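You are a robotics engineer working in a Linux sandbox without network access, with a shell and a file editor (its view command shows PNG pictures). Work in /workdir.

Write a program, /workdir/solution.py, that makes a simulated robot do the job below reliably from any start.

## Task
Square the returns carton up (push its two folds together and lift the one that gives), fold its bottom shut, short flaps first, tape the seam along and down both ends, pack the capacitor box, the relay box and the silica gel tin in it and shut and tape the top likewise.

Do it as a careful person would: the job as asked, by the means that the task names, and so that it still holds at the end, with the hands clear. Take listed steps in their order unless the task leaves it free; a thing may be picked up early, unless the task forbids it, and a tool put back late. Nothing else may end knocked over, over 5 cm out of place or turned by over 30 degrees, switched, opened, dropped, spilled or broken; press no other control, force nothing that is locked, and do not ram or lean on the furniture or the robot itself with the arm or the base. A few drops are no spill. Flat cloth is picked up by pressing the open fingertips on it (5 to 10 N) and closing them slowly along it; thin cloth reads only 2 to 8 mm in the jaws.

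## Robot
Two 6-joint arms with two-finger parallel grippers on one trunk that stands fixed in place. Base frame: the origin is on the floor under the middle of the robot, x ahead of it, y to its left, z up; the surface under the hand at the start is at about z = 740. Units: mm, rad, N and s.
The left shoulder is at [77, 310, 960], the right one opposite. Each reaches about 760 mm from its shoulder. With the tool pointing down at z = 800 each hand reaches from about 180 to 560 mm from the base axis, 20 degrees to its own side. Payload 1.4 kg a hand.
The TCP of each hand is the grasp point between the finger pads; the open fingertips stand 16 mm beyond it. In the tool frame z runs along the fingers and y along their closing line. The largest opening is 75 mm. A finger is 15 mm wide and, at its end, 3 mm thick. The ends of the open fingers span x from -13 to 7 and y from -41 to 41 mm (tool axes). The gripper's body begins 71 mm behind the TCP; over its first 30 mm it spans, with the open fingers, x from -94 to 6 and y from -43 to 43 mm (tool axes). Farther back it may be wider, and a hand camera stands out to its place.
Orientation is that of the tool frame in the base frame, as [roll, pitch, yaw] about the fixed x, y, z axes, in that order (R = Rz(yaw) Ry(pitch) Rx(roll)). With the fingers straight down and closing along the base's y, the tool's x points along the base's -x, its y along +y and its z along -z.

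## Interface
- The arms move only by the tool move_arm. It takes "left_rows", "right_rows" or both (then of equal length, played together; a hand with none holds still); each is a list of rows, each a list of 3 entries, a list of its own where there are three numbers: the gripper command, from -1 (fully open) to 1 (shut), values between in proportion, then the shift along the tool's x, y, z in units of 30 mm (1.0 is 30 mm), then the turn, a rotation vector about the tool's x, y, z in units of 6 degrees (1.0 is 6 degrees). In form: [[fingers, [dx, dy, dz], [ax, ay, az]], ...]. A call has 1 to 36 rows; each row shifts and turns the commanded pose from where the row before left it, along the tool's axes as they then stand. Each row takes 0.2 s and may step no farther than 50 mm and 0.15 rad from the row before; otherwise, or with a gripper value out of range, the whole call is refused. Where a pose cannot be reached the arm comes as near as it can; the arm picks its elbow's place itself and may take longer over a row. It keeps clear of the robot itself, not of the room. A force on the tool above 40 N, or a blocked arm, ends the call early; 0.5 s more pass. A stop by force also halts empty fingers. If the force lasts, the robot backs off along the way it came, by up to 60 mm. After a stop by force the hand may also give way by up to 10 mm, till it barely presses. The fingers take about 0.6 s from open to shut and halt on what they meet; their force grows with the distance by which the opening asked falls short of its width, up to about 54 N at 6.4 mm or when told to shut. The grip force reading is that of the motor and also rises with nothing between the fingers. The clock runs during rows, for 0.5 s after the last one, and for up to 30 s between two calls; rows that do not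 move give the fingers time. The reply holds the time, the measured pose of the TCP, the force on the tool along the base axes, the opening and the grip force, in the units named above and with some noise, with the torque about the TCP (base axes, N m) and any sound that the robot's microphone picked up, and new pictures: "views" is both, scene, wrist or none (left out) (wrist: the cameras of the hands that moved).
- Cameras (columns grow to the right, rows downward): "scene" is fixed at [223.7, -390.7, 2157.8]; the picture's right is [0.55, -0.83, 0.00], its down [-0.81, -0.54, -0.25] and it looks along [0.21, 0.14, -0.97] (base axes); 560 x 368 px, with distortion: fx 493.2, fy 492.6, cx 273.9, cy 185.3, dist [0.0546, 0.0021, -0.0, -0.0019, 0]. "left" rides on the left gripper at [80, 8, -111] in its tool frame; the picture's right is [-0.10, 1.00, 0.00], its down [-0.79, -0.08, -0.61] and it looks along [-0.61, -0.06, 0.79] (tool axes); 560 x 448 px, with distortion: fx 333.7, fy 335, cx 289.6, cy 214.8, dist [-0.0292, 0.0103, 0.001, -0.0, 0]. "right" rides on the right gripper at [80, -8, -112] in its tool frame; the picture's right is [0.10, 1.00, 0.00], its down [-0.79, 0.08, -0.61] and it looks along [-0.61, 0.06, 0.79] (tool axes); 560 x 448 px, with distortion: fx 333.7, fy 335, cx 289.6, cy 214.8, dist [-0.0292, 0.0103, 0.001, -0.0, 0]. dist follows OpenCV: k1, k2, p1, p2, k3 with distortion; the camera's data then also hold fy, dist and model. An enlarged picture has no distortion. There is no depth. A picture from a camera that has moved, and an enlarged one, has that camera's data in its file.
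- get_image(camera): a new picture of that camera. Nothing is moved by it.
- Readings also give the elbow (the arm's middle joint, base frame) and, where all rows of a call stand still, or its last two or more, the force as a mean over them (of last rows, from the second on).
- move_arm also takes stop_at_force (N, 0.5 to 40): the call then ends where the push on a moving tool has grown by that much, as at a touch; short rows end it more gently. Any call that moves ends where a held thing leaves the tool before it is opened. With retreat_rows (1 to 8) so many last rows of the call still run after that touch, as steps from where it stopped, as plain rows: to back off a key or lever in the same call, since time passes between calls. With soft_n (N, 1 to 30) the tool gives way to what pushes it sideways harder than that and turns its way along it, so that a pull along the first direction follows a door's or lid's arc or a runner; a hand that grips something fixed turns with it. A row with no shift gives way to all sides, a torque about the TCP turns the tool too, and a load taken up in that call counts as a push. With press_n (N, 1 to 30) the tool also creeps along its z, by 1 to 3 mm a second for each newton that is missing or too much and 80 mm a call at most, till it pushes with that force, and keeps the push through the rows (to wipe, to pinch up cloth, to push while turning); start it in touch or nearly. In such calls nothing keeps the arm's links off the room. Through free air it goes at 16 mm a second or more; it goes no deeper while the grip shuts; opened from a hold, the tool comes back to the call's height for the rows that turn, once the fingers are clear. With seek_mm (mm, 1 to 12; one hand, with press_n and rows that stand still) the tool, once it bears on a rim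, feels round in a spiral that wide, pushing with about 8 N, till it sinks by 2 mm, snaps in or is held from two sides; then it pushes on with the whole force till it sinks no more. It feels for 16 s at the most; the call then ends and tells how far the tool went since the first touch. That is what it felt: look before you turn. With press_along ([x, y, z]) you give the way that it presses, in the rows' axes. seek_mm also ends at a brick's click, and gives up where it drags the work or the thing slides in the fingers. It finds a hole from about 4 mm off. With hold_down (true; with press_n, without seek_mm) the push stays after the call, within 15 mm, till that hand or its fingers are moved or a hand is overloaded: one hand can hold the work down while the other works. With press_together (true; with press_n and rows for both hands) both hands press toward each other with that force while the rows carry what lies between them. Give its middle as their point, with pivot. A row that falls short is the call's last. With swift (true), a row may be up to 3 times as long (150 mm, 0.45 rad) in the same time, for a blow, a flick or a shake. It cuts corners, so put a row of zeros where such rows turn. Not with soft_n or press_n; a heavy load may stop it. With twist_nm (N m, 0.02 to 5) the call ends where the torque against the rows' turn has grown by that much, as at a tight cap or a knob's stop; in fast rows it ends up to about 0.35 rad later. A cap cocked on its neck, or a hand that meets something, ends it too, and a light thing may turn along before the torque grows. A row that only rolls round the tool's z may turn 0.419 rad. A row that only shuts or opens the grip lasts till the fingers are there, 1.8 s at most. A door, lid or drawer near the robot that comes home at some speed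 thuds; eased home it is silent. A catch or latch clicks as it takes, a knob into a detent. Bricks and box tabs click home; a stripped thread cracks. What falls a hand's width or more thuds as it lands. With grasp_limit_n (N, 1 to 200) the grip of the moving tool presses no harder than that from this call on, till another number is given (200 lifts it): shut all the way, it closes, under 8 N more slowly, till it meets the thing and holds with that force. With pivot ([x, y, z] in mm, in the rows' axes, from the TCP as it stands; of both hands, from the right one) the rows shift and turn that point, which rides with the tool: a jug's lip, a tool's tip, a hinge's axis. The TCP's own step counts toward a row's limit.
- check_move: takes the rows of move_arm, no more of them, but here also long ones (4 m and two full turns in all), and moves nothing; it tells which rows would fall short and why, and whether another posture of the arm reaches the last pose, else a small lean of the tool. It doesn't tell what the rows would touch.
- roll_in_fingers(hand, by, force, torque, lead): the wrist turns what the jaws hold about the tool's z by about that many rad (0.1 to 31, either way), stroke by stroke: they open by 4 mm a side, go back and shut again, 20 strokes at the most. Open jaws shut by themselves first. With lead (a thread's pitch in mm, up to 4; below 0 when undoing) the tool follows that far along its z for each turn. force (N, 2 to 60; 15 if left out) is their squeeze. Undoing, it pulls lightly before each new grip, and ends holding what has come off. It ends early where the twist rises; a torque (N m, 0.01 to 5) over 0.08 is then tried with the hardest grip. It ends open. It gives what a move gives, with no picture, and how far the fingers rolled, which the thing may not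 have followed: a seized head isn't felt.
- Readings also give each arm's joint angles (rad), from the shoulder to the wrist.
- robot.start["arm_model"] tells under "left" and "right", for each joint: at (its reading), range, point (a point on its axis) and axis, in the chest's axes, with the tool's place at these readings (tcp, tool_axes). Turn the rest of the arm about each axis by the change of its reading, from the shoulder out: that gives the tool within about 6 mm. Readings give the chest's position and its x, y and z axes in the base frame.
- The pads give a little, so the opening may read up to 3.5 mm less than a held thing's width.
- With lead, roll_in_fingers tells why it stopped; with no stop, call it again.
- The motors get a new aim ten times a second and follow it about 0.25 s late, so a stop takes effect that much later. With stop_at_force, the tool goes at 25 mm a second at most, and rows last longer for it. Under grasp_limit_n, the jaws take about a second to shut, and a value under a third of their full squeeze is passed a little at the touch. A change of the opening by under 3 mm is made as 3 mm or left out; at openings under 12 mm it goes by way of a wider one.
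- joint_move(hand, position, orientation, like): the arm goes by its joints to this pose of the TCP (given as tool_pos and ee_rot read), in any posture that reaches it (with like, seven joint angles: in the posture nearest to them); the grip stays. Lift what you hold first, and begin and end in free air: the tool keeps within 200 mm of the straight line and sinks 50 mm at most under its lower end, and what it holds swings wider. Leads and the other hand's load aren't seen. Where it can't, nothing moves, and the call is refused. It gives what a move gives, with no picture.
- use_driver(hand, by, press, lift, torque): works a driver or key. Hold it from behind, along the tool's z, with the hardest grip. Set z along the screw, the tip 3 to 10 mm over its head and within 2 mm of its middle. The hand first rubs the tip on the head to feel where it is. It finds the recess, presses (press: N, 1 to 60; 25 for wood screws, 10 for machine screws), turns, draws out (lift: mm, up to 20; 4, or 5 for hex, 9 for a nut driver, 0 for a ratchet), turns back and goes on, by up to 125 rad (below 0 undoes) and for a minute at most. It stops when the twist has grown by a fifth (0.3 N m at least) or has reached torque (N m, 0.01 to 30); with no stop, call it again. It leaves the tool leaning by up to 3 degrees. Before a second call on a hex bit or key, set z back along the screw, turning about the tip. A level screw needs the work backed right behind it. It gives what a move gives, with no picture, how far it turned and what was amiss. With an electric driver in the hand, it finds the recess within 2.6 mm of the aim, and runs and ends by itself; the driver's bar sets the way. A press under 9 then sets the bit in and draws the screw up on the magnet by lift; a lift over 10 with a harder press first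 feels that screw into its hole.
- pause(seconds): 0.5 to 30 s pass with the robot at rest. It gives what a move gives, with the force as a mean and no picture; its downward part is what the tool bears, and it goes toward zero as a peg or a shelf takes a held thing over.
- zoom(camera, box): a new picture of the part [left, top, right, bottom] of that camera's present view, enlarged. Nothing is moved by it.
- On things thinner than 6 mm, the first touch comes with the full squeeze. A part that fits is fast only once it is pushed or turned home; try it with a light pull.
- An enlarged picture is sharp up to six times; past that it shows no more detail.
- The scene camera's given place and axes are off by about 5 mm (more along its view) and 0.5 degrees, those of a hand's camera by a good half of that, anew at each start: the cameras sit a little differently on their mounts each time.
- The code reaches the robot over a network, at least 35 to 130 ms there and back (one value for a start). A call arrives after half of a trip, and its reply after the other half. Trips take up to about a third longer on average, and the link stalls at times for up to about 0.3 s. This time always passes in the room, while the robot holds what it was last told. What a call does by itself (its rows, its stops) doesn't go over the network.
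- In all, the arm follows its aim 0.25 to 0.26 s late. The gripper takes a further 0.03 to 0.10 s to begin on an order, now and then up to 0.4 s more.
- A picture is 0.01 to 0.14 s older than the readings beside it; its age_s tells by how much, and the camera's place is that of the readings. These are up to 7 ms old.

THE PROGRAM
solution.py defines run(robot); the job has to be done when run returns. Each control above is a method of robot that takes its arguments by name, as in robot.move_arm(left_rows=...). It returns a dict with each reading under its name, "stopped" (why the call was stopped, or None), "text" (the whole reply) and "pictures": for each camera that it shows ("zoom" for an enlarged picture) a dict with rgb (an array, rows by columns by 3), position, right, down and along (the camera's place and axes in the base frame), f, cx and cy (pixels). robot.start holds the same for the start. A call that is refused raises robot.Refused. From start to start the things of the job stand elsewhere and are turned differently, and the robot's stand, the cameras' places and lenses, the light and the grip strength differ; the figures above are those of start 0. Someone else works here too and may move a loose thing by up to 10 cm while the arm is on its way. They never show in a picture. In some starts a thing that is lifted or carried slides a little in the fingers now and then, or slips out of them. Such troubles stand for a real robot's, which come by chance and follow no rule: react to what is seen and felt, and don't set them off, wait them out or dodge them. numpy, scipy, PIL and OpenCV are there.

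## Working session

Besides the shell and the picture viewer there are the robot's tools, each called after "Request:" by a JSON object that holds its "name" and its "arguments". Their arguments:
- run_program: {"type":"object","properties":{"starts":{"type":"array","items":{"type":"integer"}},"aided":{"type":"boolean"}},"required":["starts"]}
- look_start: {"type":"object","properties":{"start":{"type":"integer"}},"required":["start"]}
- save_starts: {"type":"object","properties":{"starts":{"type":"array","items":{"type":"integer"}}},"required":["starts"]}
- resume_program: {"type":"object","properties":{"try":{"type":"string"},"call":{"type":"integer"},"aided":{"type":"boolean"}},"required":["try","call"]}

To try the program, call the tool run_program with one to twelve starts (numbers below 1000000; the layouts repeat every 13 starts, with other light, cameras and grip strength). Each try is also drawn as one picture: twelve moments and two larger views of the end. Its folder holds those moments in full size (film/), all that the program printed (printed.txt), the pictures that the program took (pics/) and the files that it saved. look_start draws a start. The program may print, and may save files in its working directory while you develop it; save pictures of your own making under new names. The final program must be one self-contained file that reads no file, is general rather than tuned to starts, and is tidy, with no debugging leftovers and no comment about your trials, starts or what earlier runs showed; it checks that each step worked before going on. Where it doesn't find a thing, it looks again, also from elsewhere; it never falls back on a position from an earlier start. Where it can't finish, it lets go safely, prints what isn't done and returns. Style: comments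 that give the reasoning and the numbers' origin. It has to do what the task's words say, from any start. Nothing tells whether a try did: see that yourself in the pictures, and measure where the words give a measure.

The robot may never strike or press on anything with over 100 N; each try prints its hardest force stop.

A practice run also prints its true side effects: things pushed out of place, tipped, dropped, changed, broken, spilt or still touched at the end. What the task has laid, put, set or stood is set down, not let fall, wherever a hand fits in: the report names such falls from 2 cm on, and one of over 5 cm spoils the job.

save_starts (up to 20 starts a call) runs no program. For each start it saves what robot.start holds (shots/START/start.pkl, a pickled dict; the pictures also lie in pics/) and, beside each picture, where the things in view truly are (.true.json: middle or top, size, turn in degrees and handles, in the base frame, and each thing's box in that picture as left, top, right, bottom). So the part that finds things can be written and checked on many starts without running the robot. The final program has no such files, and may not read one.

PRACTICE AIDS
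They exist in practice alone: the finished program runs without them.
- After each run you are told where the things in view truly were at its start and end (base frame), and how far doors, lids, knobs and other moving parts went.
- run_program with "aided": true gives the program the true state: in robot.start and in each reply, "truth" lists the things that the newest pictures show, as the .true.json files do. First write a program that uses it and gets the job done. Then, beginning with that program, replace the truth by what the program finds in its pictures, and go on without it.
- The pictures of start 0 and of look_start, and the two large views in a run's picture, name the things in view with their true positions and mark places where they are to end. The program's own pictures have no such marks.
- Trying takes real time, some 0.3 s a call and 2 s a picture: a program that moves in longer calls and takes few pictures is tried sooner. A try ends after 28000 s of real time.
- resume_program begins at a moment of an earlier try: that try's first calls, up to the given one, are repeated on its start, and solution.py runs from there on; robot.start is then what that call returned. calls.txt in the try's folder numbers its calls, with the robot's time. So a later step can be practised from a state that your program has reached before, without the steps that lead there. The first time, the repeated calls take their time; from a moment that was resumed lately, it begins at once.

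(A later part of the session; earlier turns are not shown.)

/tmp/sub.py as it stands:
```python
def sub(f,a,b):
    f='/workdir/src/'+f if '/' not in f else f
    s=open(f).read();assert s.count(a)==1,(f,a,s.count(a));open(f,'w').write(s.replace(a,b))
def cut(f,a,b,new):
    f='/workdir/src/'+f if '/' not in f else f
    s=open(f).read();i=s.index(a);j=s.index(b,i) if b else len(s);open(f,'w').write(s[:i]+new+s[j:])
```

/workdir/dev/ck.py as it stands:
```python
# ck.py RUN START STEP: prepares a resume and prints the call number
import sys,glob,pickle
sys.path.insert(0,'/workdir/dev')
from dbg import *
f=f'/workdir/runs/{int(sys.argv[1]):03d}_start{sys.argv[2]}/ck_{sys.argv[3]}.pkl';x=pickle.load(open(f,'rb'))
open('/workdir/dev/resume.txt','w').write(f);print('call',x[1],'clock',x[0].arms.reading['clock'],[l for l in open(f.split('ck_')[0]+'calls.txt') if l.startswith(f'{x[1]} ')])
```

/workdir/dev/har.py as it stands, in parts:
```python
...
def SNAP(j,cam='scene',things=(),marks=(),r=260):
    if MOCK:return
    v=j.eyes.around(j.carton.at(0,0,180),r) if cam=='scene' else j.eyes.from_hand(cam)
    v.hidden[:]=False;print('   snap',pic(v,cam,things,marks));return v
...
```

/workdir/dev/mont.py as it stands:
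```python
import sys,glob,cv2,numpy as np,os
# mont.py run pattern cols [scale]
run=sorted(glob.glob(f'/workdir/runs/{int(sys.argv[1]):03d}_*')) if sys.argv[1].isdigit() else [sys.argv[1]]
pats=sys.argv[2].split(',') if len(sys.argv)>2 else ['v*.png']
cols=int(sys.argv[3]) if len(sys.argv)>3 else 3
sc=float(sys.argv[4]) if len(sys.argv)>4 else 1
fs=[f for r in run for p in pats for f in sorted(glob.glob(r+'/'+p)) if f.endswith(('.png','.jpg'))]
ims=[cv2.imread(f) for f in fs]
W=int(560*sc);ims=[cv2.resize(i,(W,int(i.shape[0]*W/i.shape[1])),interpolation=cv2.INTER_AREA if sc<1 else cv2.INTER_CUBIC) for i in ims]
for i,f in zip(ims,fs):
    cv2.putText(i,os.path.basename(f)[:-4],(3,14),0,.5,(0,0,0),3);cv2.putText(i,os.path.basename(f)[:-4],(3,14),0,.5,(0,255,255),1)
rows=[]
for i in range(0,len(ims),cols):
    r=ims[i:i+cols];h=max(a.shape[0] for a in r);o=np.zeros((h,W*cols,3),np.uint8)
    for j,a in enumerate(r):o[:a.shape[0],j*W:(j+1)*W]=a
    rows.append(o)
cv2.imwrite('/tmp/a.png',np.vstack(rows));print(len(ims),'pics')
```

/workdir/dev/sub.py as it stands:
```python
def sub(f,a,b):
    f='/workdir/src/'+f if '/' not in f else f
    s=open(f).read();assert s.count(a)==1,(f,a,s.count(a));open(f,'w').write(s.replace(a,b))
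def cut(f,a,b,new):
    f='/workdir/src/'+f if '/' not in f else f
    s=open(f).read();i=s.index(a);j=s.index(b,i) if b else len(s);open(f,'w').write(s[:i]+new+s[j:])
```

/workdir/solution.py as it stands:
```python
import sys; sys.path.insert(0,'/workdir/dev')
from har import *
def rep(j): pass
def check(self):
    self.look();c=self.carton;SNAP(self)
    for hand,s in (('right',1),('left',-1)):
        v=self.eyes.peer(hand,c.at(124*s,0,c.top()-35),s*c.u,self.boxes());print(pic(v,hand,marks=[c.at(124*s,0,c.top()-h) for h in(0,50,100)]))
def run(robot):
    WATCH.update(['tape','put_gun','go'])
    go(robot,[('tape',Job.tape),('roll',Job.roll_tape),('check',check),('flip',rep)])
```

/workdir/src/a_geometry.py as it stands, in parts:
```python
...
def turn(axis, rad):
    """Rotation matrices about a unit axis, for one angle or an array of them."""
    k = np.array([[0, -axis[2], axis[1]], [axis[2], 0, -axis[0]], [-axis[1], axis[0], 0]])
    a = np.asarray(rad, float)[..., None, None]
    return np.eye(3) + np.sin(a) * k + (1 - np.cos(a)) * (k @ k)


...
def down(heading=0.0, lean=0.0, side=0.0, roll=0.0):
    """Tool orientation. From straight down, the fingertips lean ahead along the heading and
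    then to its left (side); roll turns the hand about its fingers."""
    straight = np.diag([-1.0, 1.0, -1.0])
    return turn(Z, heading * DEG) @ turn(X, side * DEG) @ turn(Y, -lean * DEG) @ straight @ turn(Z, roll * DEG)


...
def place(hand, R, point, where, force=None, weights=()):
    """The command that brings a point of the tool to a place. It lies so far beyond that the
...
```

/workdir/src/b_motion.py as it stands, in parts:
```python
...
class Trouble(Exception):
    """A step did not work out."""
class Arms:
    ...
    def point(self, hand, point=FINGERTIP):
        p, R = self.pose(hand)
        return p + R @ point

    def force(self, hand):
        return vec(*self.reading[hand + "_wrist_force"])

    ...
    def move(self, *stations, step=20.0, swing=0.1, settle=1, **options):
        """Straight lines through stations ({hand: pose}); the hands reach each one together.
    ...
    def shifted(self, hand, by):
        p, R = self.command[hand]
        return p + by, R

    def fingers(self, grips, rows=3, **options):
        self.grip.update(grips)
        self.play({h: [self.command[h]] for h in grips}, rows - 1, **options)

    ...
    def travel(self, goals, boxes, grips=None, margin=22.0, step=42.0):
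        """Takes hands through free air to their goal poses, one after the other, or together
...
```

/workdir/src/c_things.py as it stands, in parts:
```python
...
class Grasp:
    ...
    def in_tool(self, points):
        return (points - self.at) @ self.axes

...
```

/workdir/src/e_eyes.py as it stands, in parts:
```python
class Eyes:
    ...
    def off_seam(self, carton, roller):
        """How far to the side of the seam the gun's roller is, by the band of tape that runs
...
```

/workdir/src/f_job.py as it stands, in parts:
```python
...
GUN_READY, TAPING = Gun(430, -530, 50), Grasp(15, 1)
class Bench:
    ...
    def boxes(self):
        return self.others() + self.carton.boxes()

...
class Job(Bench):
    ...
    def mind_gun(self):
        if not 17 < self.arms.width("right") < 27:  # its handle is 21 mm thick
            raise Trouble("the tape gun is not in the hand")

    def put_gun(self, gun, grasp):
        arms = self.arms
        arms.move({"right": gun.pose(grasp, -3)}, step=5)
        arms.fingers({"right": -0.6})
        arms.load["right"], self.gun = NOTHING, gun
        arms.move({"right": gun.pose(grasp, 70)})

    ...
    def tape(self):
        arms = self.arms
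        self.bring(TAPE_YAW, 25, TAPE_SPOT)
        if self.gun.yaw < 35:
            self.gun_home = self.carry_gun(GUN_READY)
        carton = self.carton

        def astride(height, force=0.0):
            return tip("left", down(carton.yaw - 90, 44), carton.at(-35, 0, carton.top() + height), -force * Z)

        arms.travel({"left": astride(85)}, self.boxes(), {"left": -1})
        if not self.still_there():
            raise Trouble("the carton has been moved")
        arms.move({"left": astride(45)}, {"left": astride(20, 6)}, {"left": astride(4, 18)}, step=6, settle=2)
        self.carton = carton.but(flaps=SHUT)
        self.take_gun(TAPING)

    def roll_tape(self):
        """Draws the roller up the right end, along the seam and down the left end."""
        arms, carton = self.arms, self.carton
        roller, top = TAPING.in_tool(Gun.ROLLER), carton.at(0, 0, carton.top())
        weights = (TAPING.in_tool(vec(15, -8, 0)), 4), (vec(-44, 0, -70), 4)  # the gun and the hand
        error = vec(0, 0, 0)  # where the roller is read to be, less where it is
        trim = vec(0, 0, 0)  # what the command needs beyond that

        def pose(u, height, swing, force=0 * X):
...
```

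```bash
cd /workdir; grep -av "^   |" runs/062_start6/out.txt | grep -av "slide:" | sed 's/KBF=90 //;s/FBF=90 LBF=90 LW=89 //;s/RBF=90//' | cut -c1-150; python3 dev/mont.py 62 'v*.jpg' 4 0.75
```

```text
resumed /workdir/runs/060_start6/ck_tape.pkl 450.6 436.3
== tape call=127 t=436
  shove C(450,-175,y39,p90,s88) -> C(450,-175,y39,p90,s88) [(array([-124.,  -36.,  151.]), array([ 0.8,  0. , -0.6])), (array([124., -36., 151.]), arr
   fit v029_fit C(461,-159,y23,p90,s88) 0.097
   fit v030_fit C(447,-170,y39,p90,s88) 0.135
  look t=473 C(447,-170,y39,p90,s88)
   T  KBF=47 [ 375 -228  876] y39 t90 mid=[ 444. -175.] FBF=47 LBF=88 LW=89 RBF=88
   fit v031_fit G(506,-479,y-13) 0.074
  take_gun:451 t=484 | r [ 449 -487  753] e=[-1 -3  0] F=[0 0 1] w=60.1
  take_gun:452 t=485 | r [ 448 -486  752] e=[-2 -2 -1] F=[-2  1 -1] w=21.8
  take_gun:454 t=487 | r [ 440 -483  775] e=[-10   1  -6] F=[ 0  0 -5] w=21.8
  carry_gun:477 t=491 | r [ 405 -589  777] e=[-3 -7 -4] F=[-3  4 -4] w=21.8
WARN hits right -3 ball 40 row 6 of 7
  put_gun:463 t=493 | r [ 405 -588  749] e=[-3 -6  0] F=[-2  0  1] w=21.8
   T  KBF=47 [ 375 -228  876] y39 t90 mid=[ 444. -175.] LBF=88 LW=89 gun[ 268. -247. -158.] y51 t3 RBF=88
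WARN hits right -3 ball 40 row 0 of 1
  put_gun:464 t=495 | r [ 406 -584  749] e=[-2 -2 -1] F=[0 1 1] w=59.7
   T  KBF=47 [ 375 -228  876] y39 t90 mid=[ 444. -175.] LBF=88 LW=89 gun[ 270. -247. -160.] y49 t0 RBF=88
  put_gun:466 t=496 | r [ 405 -584  821] e=[-3 -2 -2] F=[ 2 -3 -1] w=59.7
   T  KBF=47 [ 375 -228  876] y39 t90 mid=[ 444. -175.] FBF=47 LBF=88 LW=89 RBF=88
   fit v032_fit C(443,-168,y39,p90,s88) 0.045
  tape:495 t=506 | l [ 431 -151  932] e=[ 21 -27  32] F=[ 0  1 13]
   T  KBF=89 [ 375 -228  876] y39 t90 mid=[ 444. -175.] 
   fit v033_fit G(427,-547,y48) 0.023
  take_gun:451 t=517 | r [ 398 -604  750] e=[ 0  0 -1] F=[0 1 0] w=59.7
  take_gun:452 t=519 | r [ 398 -604  749] e=[-1 -1 -2] F=[ 0  0 -1] w=21.8
  take_gun:454 t=520 | r [ 395 -611  770] e=[-4 -7 -9] F=[ 0  1 -5] w=21.8
== roll call=161 t=520
   T  [ 375 -228  876] y39 t90 mid=[ 444. -175.] gun[238.   3.  62.] y123 t91 
       [172 -66  -8] at [170.  -1. -60.] F [ 1.  0. -4.] trim [0. 0. 0.] err [0. 0. 0.] 0
   fit v034_fit C(446,-169,y38,p90,s88) 0.045
   T  [ 375 -228  876] y39 t90 mid=[ 444. -175.] gun[211. -12.  61.] y112 t93 
       [136 -66  -8] at [138.  -2. -63.] F [ 7. -0.  1.] trim [ 2. -8. -6.] err [  0. -10.   0.] 0
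   T  [ 366 -216  876] y40 t90 mid=[ 434. -162.] gun[202. -13.  61.] y118 t93 
       [136 -66  -8] at [120.  -4. -59.] F [ 4. -0. -1.] trim [ 2. -8. -6.] err [  2. -10.   0.] 0
   T  [ 366 -216  876] y40 t90 mid=[ 434. -162.] gun[202. -11.  59.] y117 t93 
       [136 -66  -8] at [120.  -1. -62.] F [ 3. -1.  2.] trim [ 2. -5. -9.] err [  2. -10.   0.] 0
   snap v036_scene
   T  [ 366 -216  876] y40 t90 mid=[ 434. -162.] gun[202.  -9.  66.] y117 t93 
       [136 -55  -8] at [120.   1. -54.] F [ 4.  1. -0.] trim [  2.  -4. -11.] err [  2. -10.   0.] 0
   T  [ 366 -216  876] y40 t90 mid=[ 434. -162.] gun[202.  -9.  77.] y117 t93 
       [136 -44  -8] at [120.   1. -43.] F [ 4. -0. -1.] trim [  2.  -5. -12.] err [  2. -10.   0.] 1
   T  [ 366 -216  876] y40 t90 mid=[ 434. -162.] gun[202.  -9.  88.] y116 t93 
       [136 -33  -8] at [121.   0. -32.] F [ 3.  0. -1.] trim [  2.  -6. -12.] err [  2. -10.   0.] 2
   T  [ 366 -216  876] y40 t90 mid=[ 434. -162.] gun[203. -10.  98.] y116 t93 
       [136 -22  -8] at [120.  -0. -21.] F [3. 0. 0.] trim [  2.  -6. -13.] err [  2. -10.   0.] 2
   T  [ 366 -216  876] y40 t90 mid=[ 434. -162.] gun[203. -10. 110.] y116 t93 
       [136 -11  -8] at [120.   0. -10.] F [ 4.  1. -0.] trim [  2.  -6. -13.] err [  2. -10.   0.] 3
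   T  [ 366 -216  876] y40 t90 mid=[ 434. -162.] gun[203. -10. 122.] y116 t93 
       [136   0  -8] at [120.   0.   2.] F [ 2. -1. -0.] trim [  2.  -6. -14.] err [  2. -10.   0.] 3
   T  [ 366 -216  876] y40 t90 mid=[ 434. -161.] gun[170. -22. 128.] y-122 t89 
       [114  12   2] at [122. -18.  -3.] F [4. 2. 1.] trim [ 2. -6. -6.] err [  2. -10.   0.] 3
   T  [ 366 -216  876] y40 t90 mid=[ 434. -161.] gun[170. -22. 114.] y-116 t89 
       [114  12   2] at [123. -19.  -5.] F [ 2. -0.  1.] trim [ 2. -6. -6.] err [  2. -10. -12.] 3
   T  [ 366 -216  876] y40 t90 mid=[ 434. -161.] gun[146.  -9. 123.] y-60 t89 
       [95 12  8] at [117.  -2.   0.] F [ 4. -2. -2.] trim [-2.  9. -6.] err [  2. -10. -12.] 4
   T  [ 345 -189  876] y41 t90 mid=[ 412. -134.] FBF=90 LBF=90 LW=88 gun[110.  -6. 123.] y-60 t88 
       [70 12  8] at [81.  2.  1.] F [5. 1. 0.] trim [-13.  11.  -6.] err [  2. -10. -12.] 4
   T  [ 325 -167  876] y41 t90 mid=[ 393. -113.] FBF=90 LBF=90 LW=88 gun[ 80.  -7. 122.] y-61 t88 
       [45 12  8] at [50.  1.  0.] F [5. 2. 2.] trim [-19.  10.  -6.] err [  2. -10. -12.] 4
   T  [ 308 -148  876] y41 t90 mid=[376. -94.] FBF=90 LBF=90 LW=88 gun[ 55.  -9. 122.] y-63 t88 
       [25 12  8] at [24. -1.  0.] F [5. 1. 1.] trim [-21.   9.  -6.] err [  2. -10. -12.] 4
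   snap v037_scene
  roll_tape:548 t=559 | l [ 411 -126  957] e=[ 3 -4  3] F=[-2  3  0]
  roll_tape:549 t=563 | l [ 411 -126  956] e=[ 2 -3  3] F=[-1  3  1]
  roll_tape:550 t=567 | l [450 -67 931] e=[ -1 -18  28] F=[-2  3 17]
   T  [ 300 -104  876] y43 t90 mid=[366. -47.] FBF=53 LBF=90 LW=88 gun[ 11. -13. 115.] y-69 t86 
       [ 0. 12. 12.] at [-18.  -8.  -6.] F [4. 1. 2.] trim [-21.  10.  -6.] err [  2. -10. -12.] 4
   T  [ 300 -104  876] y43 t90 mid=[366. -47.] FBF=55 LBF=90 LW=88 gun[-17.  -9. 116.] y-63 t85 
       [-25.  12.  21.] at [-24.  -6.  -6.] F [6. 1. 3.] trim [-12.  17.  -6.] err [  2. -10. -12.] 4
   T  [ 300 -104  876] y43 t90 mid=[366. -47.] FBF=58 LBF=90 LW=88 gun[-51.  -8. 123.] y-60 t86 
       [-50.  12.  30.] at [-30.  -8.   3.] F [ 8. -0.  4.] trim [-13.  21.  -6.] err [  2. -10. -12.] 4
   T  [295 -84 876] y38 t90 mid=[366. -33.] FBF=54 LBF=90 LW=88 gun[-94.  -5. 122.] y-60 t85 
       [-72.  12.  38.] at [-51. -11.   9.] F [ 9. -2.  4.] trim [-22.  27.  -6.] err [  2. -10. -12.] 4
   T  [289 -47 876] y28 t90 mid=[367.  -9.] FBF=55 LBF=90 LW=88 gun[-140.   -3.  115.] y-59 t84 
       [-94.  12.  46.] at [-79. -15.  10.] F [10. -0.  6.] trim [-30.  30.  -6.] err [  2. -10. -12.] 4
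   T  [285 -15 876] y20 t90 mid=[368.  12.] FBF=51 LBF=90 LW=88 gun[-181.    4.  116.] y-56 t86 
       [-112.   12.   52.] at [-106.   -5.   17.] F [ 6. -3.  7.] trim [-30.  30.  -6.] err [  2. -10. -12.] 4
   snap v038_scene
   T  [283   4 876] y16 t90 mid=[368.  25.] FBF=49 LBF=90 LW=88 gun[-196.    6.  117.] y-56 t87 
       [-128   12   52] at [-123.   -2.   18.] F [ 9. -1.  6.] trim [-30.  30.  -6.] err [  2. -10. -12.] 4
   T  [282  14 876] y14 t90 mid=[367.  32.] FBF=48 LBF=90 LW=88 gun[-203.    6.  118.] y-57 t87 
       [-138   12   52] at [-131.   -2.   18.] F [11. -3.  7.] trim [-30.  30.  -6.] err [  2. -10. -12.] 4
WARN arms 2
   T  [278  22 876] y12 t90 mid=[364.  37.] FBF=47 LBF=90 LW=88 gun[-211.    6.  119.] y-57 t87 
       [-148   12   52] at [-140.   -3.   19.] F [11. -4.  5.] trim [-30.  30.  -6.] err [  2. -10. -12.] 4
WARN arms -1
   T  [275  30 876] y10 t90 mid=[361.  42.] FBF=46 LBF=90 LTF=6 LW=88 gun[-221.    5.  120.] y-57 t87 
       [-158   12   52] at [-149.   -3.   20.] F [11. -3.  4.] trim [-30.  30.  -6.] err [  2. -10. -12.] 4
WARN arms -7
   T  [271  41 876] y8 t90 mid=[358.  50.] FBF=46 LBF=90 LTF=7 LW=88 gun[-232.    7.  121.] y-56 t88 
       [-168   12   52] at [-160.   -2.   20.] F [13. -3.  6.] trim [-30.  30.  -6.] err [  2. -10. -12.] 4
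WARN arms -3
   T  [274  37 877] y9 t90 mid=[360.  47.] FBF=58 LBF=90 LTF=6 LW=88 gun[-182.   16.  106.] y-52 t88 
       [-136  -10   52] at [-98.  11.  12.] F [-2.  2.  2.] trim [ 2. 30. -6.] err [  2. -10. -12.] 4
   T  [274  37 877] y9 t90 mid=[360.  47.] FBF=58 LBF=90 LTF=6 LW=88 gun[-167.   13.  105.] y-53 t87 
       [-136  -10   52] at [-93.   4.  12.] F [-2.  1.  1.] trim [ 2. 30. -6.] err [ 14. -10. -12.] 4
   T  [274  37 877] y9 t90 mid=[360.  47.] FBF=72 LBF=90 LTF=6 LW=88 gun[-164.   11.   86.] y-53 t88 
       [-136  -22   52] at [-93.   4.  -8.] F [ 0. -0.  5.] trim [  2.  26. -17.] err [ 14. -10. -12.] 4
   T  [274  37 877] y9 t90 mid=[360.  47.] FBF=77 LBF=90 LTF=6 LW=88 gun[-161.    7.   78.] y-54 t89 
       [-136  -34   52] at [-88.   1. -15.] F [2. 1. 8.] trim [  2.  23. -23.] err [ 14. -10. -12.] 4
   T  [274  37 877] y9 t90 mid=[360.  47.] FBF=81 LBF=90 LTF=6 LW=88 gun[-158.    6.   72.] y-54 t90 
       [-136  -46   52] at [-80.  -2. -19.] F [ 0.  0. 13.] trim [  2.  23. -30.] err [ 14. -10. -12.] 4
   T  [274  37 877] y9 t90 mid=[360.  47.] FBF=83 LBF=90 LTF=6 LW=88 gun[-157.    6.   68.] y-54 t90 
       [-136  -58   52] at [-74.  -3. -21.] F [-1. -3. 15.] trim [  2.  24. -30.] err [ 14. -10. -12.] 4
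   T  [274  37 877] y9 t90 mid=[360.  47.] FBF=84 LBF=90 LTF=6 LW=88 gun[-155.    6.   64.] y-55 t91 
       [-136  -68   52] at [-71.  -4. -24.] F [-1. -2. 18.] trim [  2.  26. -30.] err [ 14. -10. -12.] 4
   snap v039_scene
   T  KBF=64 [250  82 871] y1 t88 mid=[337.  80.] FBF=53 LBF=89 LTF=8 LW=88 gun[-181.  -24.  163.] y-52 t88 RBF=89
       [-205   50   22] at [-196.  -18.   41.] F [-0. -2. -1.] trim [ 2. -8. -6.] err [ 14. -10. -12.] 4
  roll_tape:565 t=611 | l [448 -67 989] e=[ 0 -1  0] F=[0 0 0]
WARN hits right -3 ball 40 row 6 of 7
  put_gun:463 t=621 | r [ 403 -605  749] e=[ 4 -2  1] F=[-2  0  2] w=21.8
   T  KBF=53 [251  74 872] y1 t88 mid=[338.  72.] FBF=53 LBF=89 LW=88 gun[ 279. -243. -159.] y49 t1 RBF=89
WARN hits right -3 ball 40 row 0 of 1
  put_gun:464 t=622 | r [ 401 -605  747] e=[ 2 -2 -1] F=[-1  2  0] w=59.7
   T  KBF=53 [251  74 872] y1 t88 mid=[338.  72.] FBF=53 LBF=89 LW=88 gun[ 280. -244. -160.] y49 t0 RBF=89
  put_gun:466 t=624 | r [ 400 -605  818] e=[ 1 -2 -2] F=[ 0  1 -1] w=59.7
   T  KBF=53 [251  74 872] y1 t88 mid=[338.  72.] FBF=53 LBF=89 LW=88 RBF=89
== check call=248 t=624
   fit v040_fit C(338,77,y1,p90,s88) 0.045
  look t=627 C(338,77,y1,p90,s88)
   T  KBF=53 [251  74 872] y1 t88 mid=[338.  72.] FBF=53 LBF=89 LW=88 RBF=89
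   snap v041_scene
v042_right
v043_left
== flip call=256 t=642
DONE t=642
   T end KBF=53 [251  74 872] y1 t88 mid=[338.  72.] FBF=53 LBF=89 LW=88 RBF=89
15 pics
```

View /tmp/a.png

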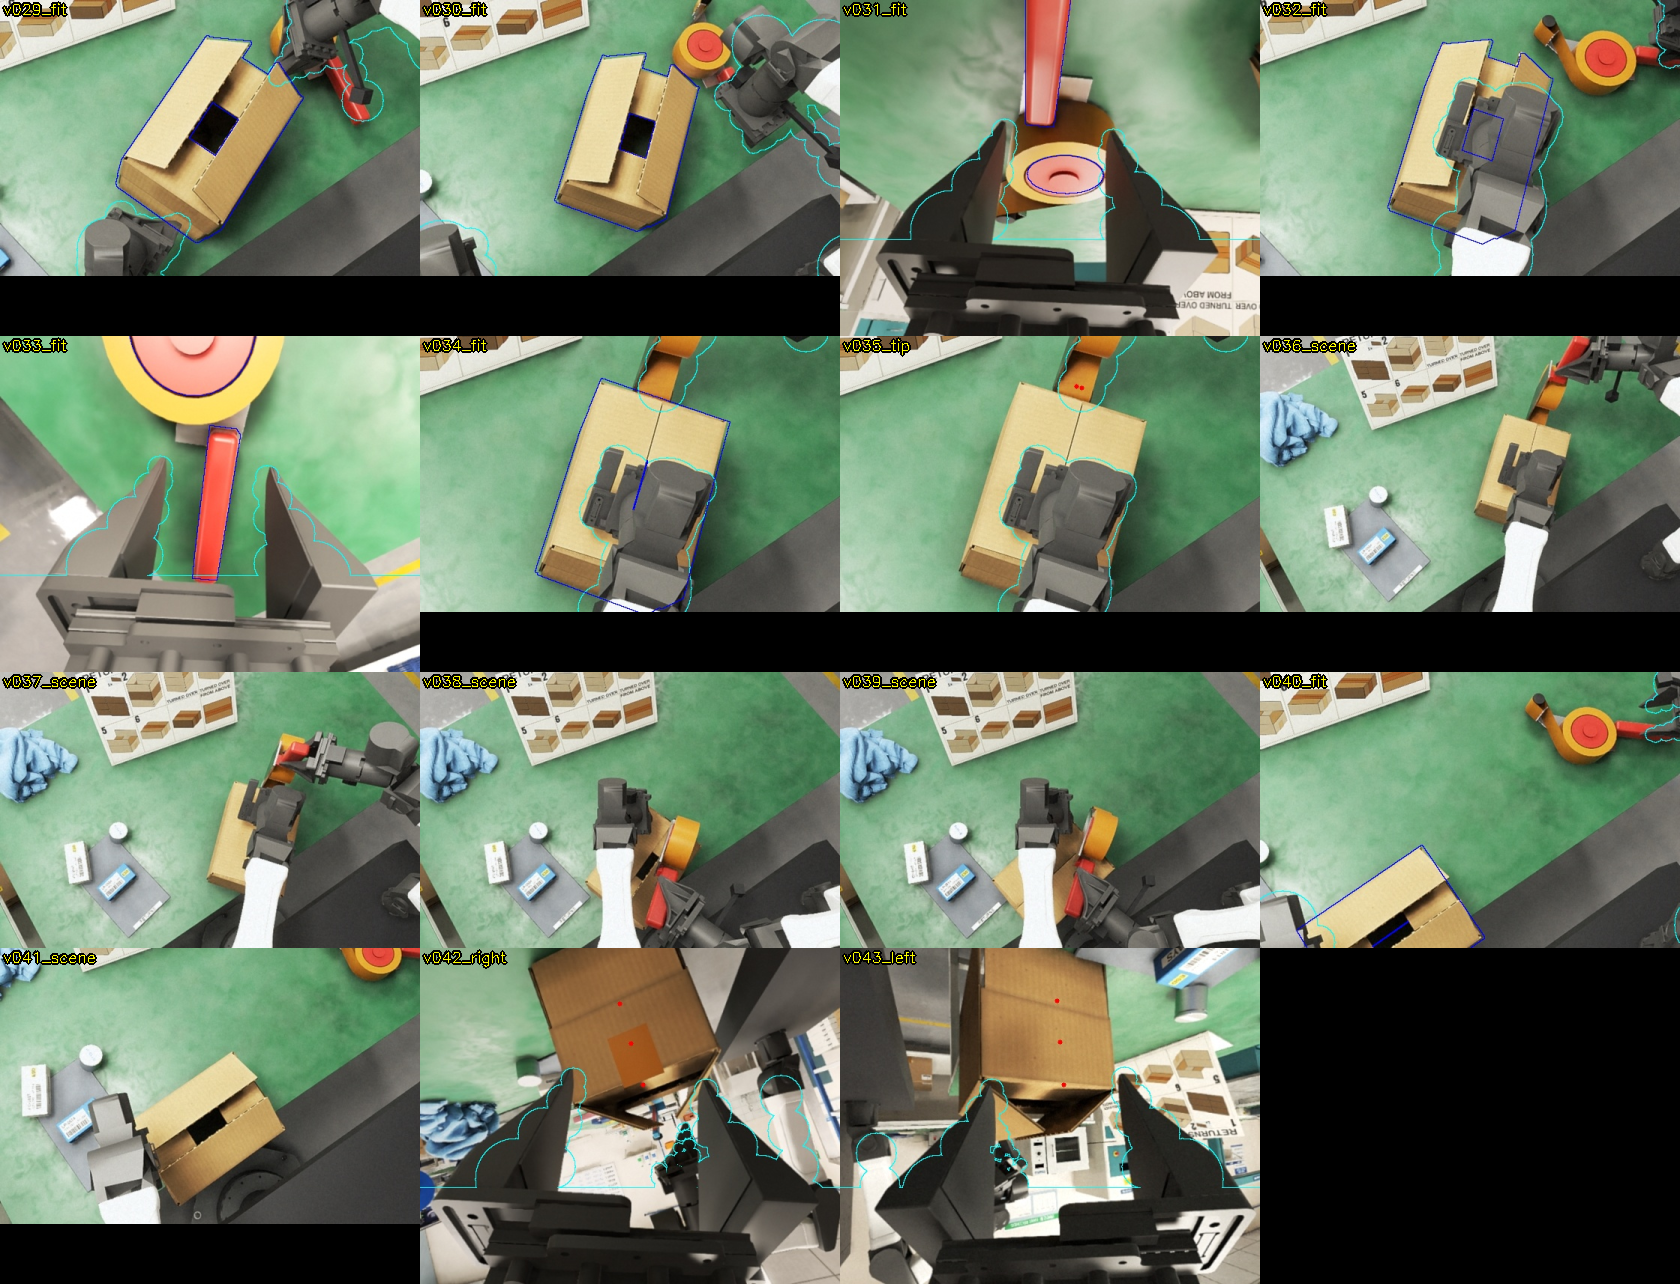

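```bash
cd /workdir; python3 - <<'E'
import sys;sys.path.insert(0,'dev')
from sub import *
f='f_job.py'
sub(f,'{"left": astride(4, 18)}','{"left": astride(2, 25)}')
cut(f,'    def roll_tape(self):',None,'''    def roll_tape(self, aside=0.0):
        """Draws the roller up the right end, along the seam and down the left end. Places are those
        of the roller's axis, from the middle of the carton's top: it has a radius of 12 mm."""
        arms, carton = self.arms, self.carton
        roller, top = TAPING.in_tool(Gun.ROLLER), carton.at(0, 0, carton.top())
        weights = (TAPING.in_tool(vec(15, -8, 0)), 4), (vec(-44, 0, -70), 4)  # the gun and the hand
        error = vec(0, 0, 0)  # where the roller is read to be, less where it is on the carton
        trim = vec(0, 0, 0)  # what the command needs beyond that

        def pose(u, height, swing, force=0 * X):
            R = carton.frame @ turn(Y, -swing * DEG) @ np.c_[-Z, X, -Y] @ TAPING.axes
            return place("right", R, roller, top + carton.frame @ (vec(u, 0, height) + error + trim), carton.frame @ force, weights)

        def go(*stations, step=8):
            """Gives by how much the roller falls short of the last station."""
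            arms.move(*[{"right": pose(*station)} for station in stations], step=step, settle=2)
            self.mind_gun()
            u, height = stations[-1][:2]
            short = vec(u, 0, height) + error - (arms.point("right", roller) - top) @ carton.frame
            print("      ", np.round(stations[-1][:3]), "short", short.round(), "F", (arms.force("right") @ carton.frame + 4.5 * Z).round(), "trim", trim.round(), "err", error.round(), arms.sounds.count("rip"))
            return short

        def roll(normal, newtons, *stations, pull=1.2):
            """Along one face. The soft wrist trails and strays, which is made up for as it goes."""
            for station in stations:
                short = go((*station, -newtons * normal + pull * np.cross(normal, Y)))
                if abs(short @ normal) > 25 or np.abs(short).max() > 40:
                    raise Trouble("the roller has lost its way on the carton")
                trim[:] = np.clip(trim + vec(0.5, 0.8, 0.5) * (short - normal * (normal @ short)), -25, 25)
                error[:] -= 0.7 * normal * (normal @ short)

        def beside(height, force=0.0):
            return tip("left", down(carton.yaw - 90, 38, -30), carton.at(-75, 66, carton.top() + height), -force * Z)

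        arms.sounds = []
        arms.travel({"right": pose(172, -62, -8)}, self.table.tall + carton.boxes())
        short = go((172, -64, -8))
        error[1] = aside - short[1] - self.eyes.off_seam(carton, arms.point("right", roller))
        trim += short + error
        free = trim.copy()
        # The tape sticks from some 3 N on; at 6 N the carton would slide from under the left hand.
        go((146, -64, -8))
        roll(X, 3.7, (136, -64, -8), (136, -62, -8), pull=0)
        roll(X, 3.7, *[(136, height, -8) for height in (-50, -38, -26, -14, -3)])
        trim[::2] = free[::2]
        go((134, 8, -6, -3 * X), (126, 20, -3, -1.5 * X), (110, 22, 0, -1.2 * X))
        roll(Z, 3, (110, 12, 2))
        roll(Z, 5, (110, 12, 2), *[(u, 12, 8) for u in (90, 68, 46, 25)])
        SNAP(self)
        # The tape now holds the flaps, and the left hand can leave the seam.
        arms.move({"left": arms.shifted("left", 70 * Z)}, step=10)
        arms.fingers({"left": 1})
        arms.move({"left": beside(45)}, {"left": beside(10, 5)}, {"left": beside(0, 17)}, step=10, settle=2)
        roll(Z, 5, *[(u, 12, np.interp(u, (-112, 0), (52, 12))) for u in (0, -25, -50, -72, -94, -112)])
        SNAP(self)
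        for u in range(-128, -171, -10):
            if go((u, 12, 52, -5 * Z - 1.2 * X))[2] > 7:
                break
        trim[::2] = free[::2]
        go((u - 8, -6, 52, -1.2 * Z), (-140, -8, 52, -1.2 * Z))
        roll(-X, 3.7, (-136, -8, 52), *[(-136, height, 52) for height in (-10, -22, -34, -46, -58, -64)])
        SNAP(self)
        # Drawn away by some 10 cm, the tape snaps.
        trim[:] = free
        go((-170, -60, 45), (-215, -30, 32), (-205, 50, 22), step=12)
        arms.move({"left": beside(60)}, step=10)
        arms.travel({"right": self.gun.pose(TAPING, 28)}, self.table.tall + carton.boxes())
        self.mind_gun()
        self.put_gun(self.gun, TAPING)
''')
E
python3 dev/ck.py 60 6 tape; sed -i "s/WATCH.update(\['tape','put_gun','go'\])/WATCH.update(['tape','go'])/" solution.py
```

```text
call 127 clock 436.3 ['127 450.6 s check_move\n']
```

Request:
{"name": "resume_program", "arguments": {"try": "060_start6", "call": 127, "aided": true}}

```text
start 6: the program ran to its end; ended at 642 s after 126 calls; force stops 0; side effects: none; picture: runs/063_start6/film.png
truly, at the start (base frame, mm): returns carton middle [491.0, -7.0, 742.0], turned -85.0 degrees; capacitor box middle [599.0, 328.0, 769.0], turned -21.0 degrees; returns carton inside top [446.0, -11.0, 828.0], turned -85.0 degrees; relay box middle [494.0, 263.0, 766.0], turned -79.0 degrees; silica gel tin middle [611.0, 190.0, 769.0], turned -178.0 degrees; returns carton front bottom flap middle [397.0, -15.0, 742.0], turned to 0.0 degrees (shut 90.0, open 0.0); returns carton left bottom flap middle [398.0, 21.0, 749.0], turned to 0.0 degrees (shut 90.0, open 0.0); returns carton back bottom flap middle [412.0, -184.0, 752.0], turned to 0.0 degrees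 (shut 90.0, open 0.0); returns carton left wall middle [488.0, 28.0, 749.0], turned to 2.0 degrees (shut 90.0, open 0.0); returns carton back wall middle [505.0, -176.0, 752.0], turned to 178.0 degrees (shut 90.0, open 0.0); returns carton left top flap middle [578.0, 36.0, 749.0], turned to 0.0 degrees (shut 90.0, open 0.0); returns carton front top flap middle [584.0, 1.0, 742.0], turned to 0.0 degrees (shut 90.0, open 0.0); returns board middle [492.0, 263.0, 744.0], turned -79.0 degrees; returns carton back top flap middle [599.0, -168.0, 752.0], turned to 0.0 degrees (shut 90.0, open 0.0)
truly, at the end (base frame, mm): returns carton middle [387.0, -228.0, 876.0], turned -45.0 degrees; capacitor box middle [599.0, 328.0, 769.0], turned -21.0 degrees; returns carton inside top [448.0, -166.0, 921.0], turned -45.0 degrees; relay box middle [494.0, 263.0, 766.0], turned -79.0 degrees; silica gel tin middle [611.0, 190.0, 769.0], turned -178.0 degrees; returns carton right wall middle [536.0, -253.0, 876.0], turned to 88.6 degrees (shut 90.0, open 0.0); returns carton right bottom flap middle [506.0, -222.0, 923.0], turned to 90.0 degrees (shut 90.0, open 0.0); returns carton left wall middle [363.0, -82.0, 876.0], turned to 88.6 degrees (shut 90.0, open 0.0); returns carton left bottom flap middle [393.0, -113.0, 923.0], turned to 90.0 degrees (shut 90.0, open 0.0); returns carton front bottom flap middle [418.0, -197.0, 927.0], turned to 90.2 degrees (shut 90.0, open 0.0); returns carton right top flap middle [536.0, -253.0, 787.0], turned to 0.2 degrees (shut 90.0, open 0.0); returns carton left top flap middle [363.0, -82.0, 787.0], turned to -0.0 degrees (shut 90.0, open 0.0); returns carton back bottom flap middle [482.0, -137.0, 927.0], turned to 90.3 degrees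 (shut 90.0, open 0.0); red tape gun middle [427.0, -543.0, 769.0], turned 51.0 degrees; returns carton front top flap middle [388.0, -227.0, 783.0], turned to 0.4 degrees (shut 90.0, open 0.0); returns carton back wall middle [512.0, -107.0, 876.0], turned to 91.4 degrees (shut 90.0, open 0.0)
truly, parts that move: returns carton front bottom flap turns from 90 (shut) to 0 (open) degrees: 0 at the start, 0 to 90.3 on the way, 90.2 at the end; returns carton left bottom flap turns from 90 (shut) to 0 (open) degrees: 0 at the start, 0 to 90 on the way, 90 at the end; returns carton back bottom flap turns from 90 (shut) to 0 (open) degrees: 0 at the start, 0 to 90.3 on the way, 90.3 at the end; returns carton left wall turns from 90 (shut) to 0 (open) degrees: 2 at the start, 2 to 88.7 on the way, 88.6 at the end; returns carton back wall turns from 90 (shut) to 0 (open) degrees: 178 at the start, 91.3 to 178 on the way, 91.4 at the end; returns carton left top flap turns from 90 (shut) to 0 (open) degrees: 0 at the start, 0 to 0 on the way, -0 at the end; returns carton front top flap turns from 90 (shut) to 0 (open) degrees: 0 at the start, 0 to 0.7 on the way, 0.4 at the end; returns carton back top flap turns from 90 (shut) to 0 (open) degrees: 0 at the start, 0 to 1.2 on the way, 1.1 at the end
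```

```bash
cd /workdir; sed -n '/== roll/,$p' runs/063_start6/out.txt | grep -av "^   |" | sed -E 's/KBF=90 //;s/FBF=90 LBF=90 LW=8. //;s/RBF=90//;s/^   T  \[[^]]*\] /T /' | cut -c1-150; python3 dev/mont.py 63 'v03[6-9]*.jpg,v04*.jpg' 4 0.75
```

```text
== roll call=158 t=520
T y40 t90 mid=[ 443. -175.] gun[237.   4.  63.] y127 t91 
       [172 -64  -8] short [ 4.  1. -5.] F [2. 1. 1.] trim [0. 0. 0.] err [0. 0. 0.] 0
   fit v034_fit C(445,-169,y39,p90,s88) 0.046
T y40 t90 mid=[ 443. -175.] gun[214. -11.  57.] y128 t91 
       [146 -64  -8] short [1. 9. 1.] F [1. 1. 1.] trim [ 4. -6. -5.] err [ 0. -8.  0.] 0
T y40 t90 mid=[ 443. -175.] gun[210.  -9.  63.] y119 t92 
       [136 -64  -8] short [-3.  3. -4.] F [6. 0. 2.] trim [ 4. -6. -5.] err [ 0. -8.  0.] 0
T y40 t90 mid=[ 443. -175.] gun[211.  -8.  64.] y119 t92 
       [136 -62  -8] short [-1.  2. -2.] F [ 1. -0.  0.] trim [ 4. -4. -7.] err [ 2. -8.  0.] 0
T y40 t90 mid=[ 443. -175.] gun[212.  -6.  74.] y118 t92 
       [136 -50  -8] short [-0. -1. -1.] F [ 2. -1. -0.] trim [ 4. -3. -8.] err [ 3. -8.  0.] 0
T y40 t90 mid=[ 443. -175.] gun[212.  -6.  85.] y118 t92 
       [136 -38  -8] short [-0. -1. -0.] F [ 4.  1. -1.] trim [ 4. -4. -8.] err [ 3. -8.  0.] 0
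T y40 t90 mid=[ 443. -175.] gun[212.  -6.  98.] y119 t92 
       [136 -26  -8] short [ 0.  0. -2.] F [4. 2. 1.] trim [ 4. -4. -8.] err [ 3. -8.  0.] 0
T y40 t90 mid=[ 443. -175.] gun[212.  -7. 109.] y119 t92 
       [136 -14  -8] short [-0.  1.  0.] F [ 2.  0. -1.] trim [ 4. -4. -9.] err [ 3. -8.  0.] 0
T y40 t90 mid=[ 443. -175.] gun[212.  -7. 122.] y118 t92 
       [136  -3  -8] short [ 0. -0. -2.] F [ 1. -2. -1.] trim [ 4. -4. -9.] err [ 3. -8.  0.] 0
T y40 t90 mid=[ 443. -175.] gun[156. -12. 149.] y126 t90 
       [110  22   0] short [15.  8.  0.] F [ 2. -0.  1.] trim [ 4. -4. -5.] err [ 3. -8.  0.] 1
T y40 t90 mid=[ 443. -174.] gun[150.  -7. 152.] y85 t92 
       [110  12   2] short [13. -2. -8.] F [ 1. -1.  9.] trim [ 4. -4. -5.] err [ 3. -8.  0.] 2
T y40 t90 mid=[ 443. -174.] gun[154.  -8. 151.] y107 t91 
       [110  12   2] short [ 8.  4. -2.] F [-2. -1.  6.] trim [11. -6. -5.] err [ 3. -8.  6.] 2
T y40 t90 mid=[ 443. -174.] gun[132.  -7. 157.] y-35 t91 
       [90 12  8] short [-4. -2. -3.] F [ 2. -1.  8.] trim [14. -3. -5.] err [ 3. -8.  7.] 2
T y40 t90 mid=[ 443. -174.] gun[112.  -8. 158.] y-40 t91 
       [68 12  8] short [-7. -1. -2.] F [2. 2. 7.] trim [12. -4. -5.] err [ 3. -8.  9.] 3
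T y40 t90 mid=[ 443. -174.] gun[ 85.  -9. 158.] y-44 t90 
       [46 12  8] short [-3. -0. -1.] F [2. 1. 6.] trim [ 9. -5. -5.] err [ 3. -8. 11.] 4
T y40 t90 mid=[ 443. -174.] gun[ 63. -10. 157.] y-47 t90 
       [25 12  8] short [-0.  1. -1.] F [1. 1. 6.] trim [ 7. -5. -5.] err [ 3. -8. 11.] 5
   snap v036_scene
  roll_tape:549 t=557 | l [ 400 -116  954] e=[ 1 -1  0] F=[-1  1  0]
  roll_tape:550 t=561 | l [ 400 -115  952] e=[ 0 -1 -1] F=[ 2 -2  1]
  roll_tape:551 t=566 | l [452 -71 930] e=[  0 -22  33] F=[-2  4 20]
T y39 t90 mid=[ 434. -165.] gun[ 28.  -9. 160.] y-48 t90 
       [ 0. 12. 12.] short [ 1. -1. -2.] F [2. 0. 7.] trim [ 7. -4. -5.] err [ 3. -8. 12.] 6
T y39 t90 mid=[ 434. -165.] gun[-17. -10. 162.] y-49 t90 
       [-25.  12.  21.] short [ 1. -2. -2.] F [2. 0. 6.] trim [ 8. -5. -5.] err [ 3. -8. 13.] 7
T y39 t90 mid=[ 434. -165.] gun[-63. -10. 160.] y-49 t90 
       [-50.  12.  30.] short [ 3. -2.  0.] F [ 1. -0.  4.] trim [ 8. -6. -5.] err [ 3. -8. 14.] 8
T y39 t90 mid=[ 434. -165.] gun[-101.  -11.  155.] y-49 t89 
       [-72.  12.  38.] short [2. 1. 3.] F [-0.  1.  7.] trim [10. -7. -5.] err [ 3. -8. 14.] 9
T y39 t90 mid=[ 434. -165.] gun[-140.  -10.  146.] y-49 t89 
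       [-94.  12.  46.] short [0. 3. 5.] F [1. 0. 7.] trim [11. -7. -5.] err [ 3. -8. 12.] 9
T y39 t90 mid=[ 434. -165.] gun[-168.   -8.  136.] y-49 t89 
       [-112.   12.   52.] short [-4.  3.  5.] F [ 2. -1.  6.] trim [11. -5. -5.] err [ 3. -8.  9.] 10
   snap v037_scene
T y39 t90 mid=[ 434. -165.] gun[-186.   -6.  135.] y-49 t89 
       [-128   12   52] short [-4.  1.  3.] F [1. 1. 7.] trim [ 9. -3. -5.] err [ 3. -8.  6.] 11
T y39 t90 mid=[ 434. -165.] gun[-197.   -5.  135.] y-49 t89 
       [-138   12   52] short [-4.  0.  2.] F [ 2. -1.  5.] trim [ 9. -3. -5.] err [ 3. -8.  6.] 11
T y39 t90 mid=[ 434. -165.] gun[-206.   -5.  135.] y-49 t89 
       [-148   12   52] short [-4. -0.  3.] F [2. 0. 5.] trim [ 9. -3. -5.] err [ 3. -8.  6.] 12
T y39 t90 mid=[ 434. -165.] gun[-217.   -4.  134.] y-49 t89 
       [-158   12   52] short [-2. -1.  4.] F [ 2. -2.  5.] trim [ 9. -3. -5.] err [ 3. -8.  6.] 12
T y39 t90 mid=[ 434. -165.] gun[-237.   -3.  118.] y-48 t89 
       [-168   12   52] short [18. -2. 24.] F [ 3. -2. -1.] trim [ 9. -3. -5.] err [ 3. -8.  6.] 12
T y39 t90 mid=[ 435. -166.] gun[-222.    1.  107.] y-45 t90 
       [-140   -8   52] short [ 26. -10.  14.] F [-4.  1.  1.] trim [ 4. -3. -5.] err [ 3. -8.  6.] 13
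T y45 t90 mid=[ 451. -172.] gun[-209.   -2.  109.] y-47 t90 
       [-136   -8   52] short [12. -3. 10.] F [-7.  1.  2.] trim [ 4. -3. -5.] err [ 3. -8.  6.] 14
T y45 t90 mid=[ 451. -172.] gun[-211.   -6.  112.] y-49 t89 
       [-136  -10   52] short [4. 3. 3.] F [-1. -1.  0.] trim [ 4. -5.  0.] err [-5. -8.  6.] 14
T y45 t90 mid=[ 451. -172.] gun[-214.   -4.  105.] y-49 t89 
       [-136  -22   52] short [ 1.  1. -3.] F [-3. -0.  2.] trim [ 4. -2.  2.] err [-8. -8.  6.] 14
T y45 t90 mid=[ 451. -172.] gun[-214.   -2.   93.] y-49 t89 
       [-136  -34   52] short [ 1.  0. -2.] F [-4. -0.  2.] trim [ 4. -1.  1.] err [-9. -8.  6.] 15
T y45 t90 mid=[ 451. -172.] gun[-214.   -2.   80.] y-49 t89 
       [-136  -46   52] short [ 0. -0. -1.] F [-4. -1.  1.] trim [ 4. -1. -0.] err [-9. -8.  6.] 16
T y45 t90 mid=[ 451. -172.] gun[-215.   -3.   66.] y-49 t89 
       [-136  -58   52] short [1. 0. 0.] F [-4.  1.  1.] trim [ 4. -1. -1.] err [-10.  -8.   6.] 16
T y45 t90 mid=[ 451. -172.] gun[-214.   -2.   61.] y-49 t89 
       [-136  -64   52] short [ 0. -0. -0.] F [-4. -1.  2.] trim [ 4. -1. -1.] err [-10.  -8.   6.] 16
   snap v038_scene
T y45 t90 mid=[ 451. -172.] gun[-208.  -16.  188.] y-53 t88 
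       [-205   50   22] short [-5. 11.  3.] F [ 0.  0. -1.] trim [ 4. -6. -5.] err [-10.  -8.   6.] 16
  roll_tape:564 t=608 | l [451 -72 990] e=[ 2 -2  1] F=[-2  1 -1]
WARN hits right -3 ball 40 row 6 of 7
  put_gun:463 t=622 | r [ 397 -608  750] e=[-1 -4  2] F=[-2  1  4] w=21.8
WARN hits right -3 ball 40 row 0 of 1
  put_gun:464 t=624 | r [ 397 -610  751] e=[-1 -5  3] F=[ 0 -1  0] w=59.7
  put_gun:466 t=626 | r [ 396 -605  819] e=[-2 -1 -2] F=[ 1 -1  0] w=59.7
== check call=244 t=626
   fit v039_fit C(452,-163,y45,p90,s88) 0.035
  look t=628 C(452,-163,y45,p90,s88)
T y45 t90 mid=[ 450. -168.] 
   snap v040_scene
v041_right
v042_left
== flip call=252 t=642
DONE t=642
   T end [ 387 -228  876] y45 t90 mid=[ 450. -168.] 
7 pics
```

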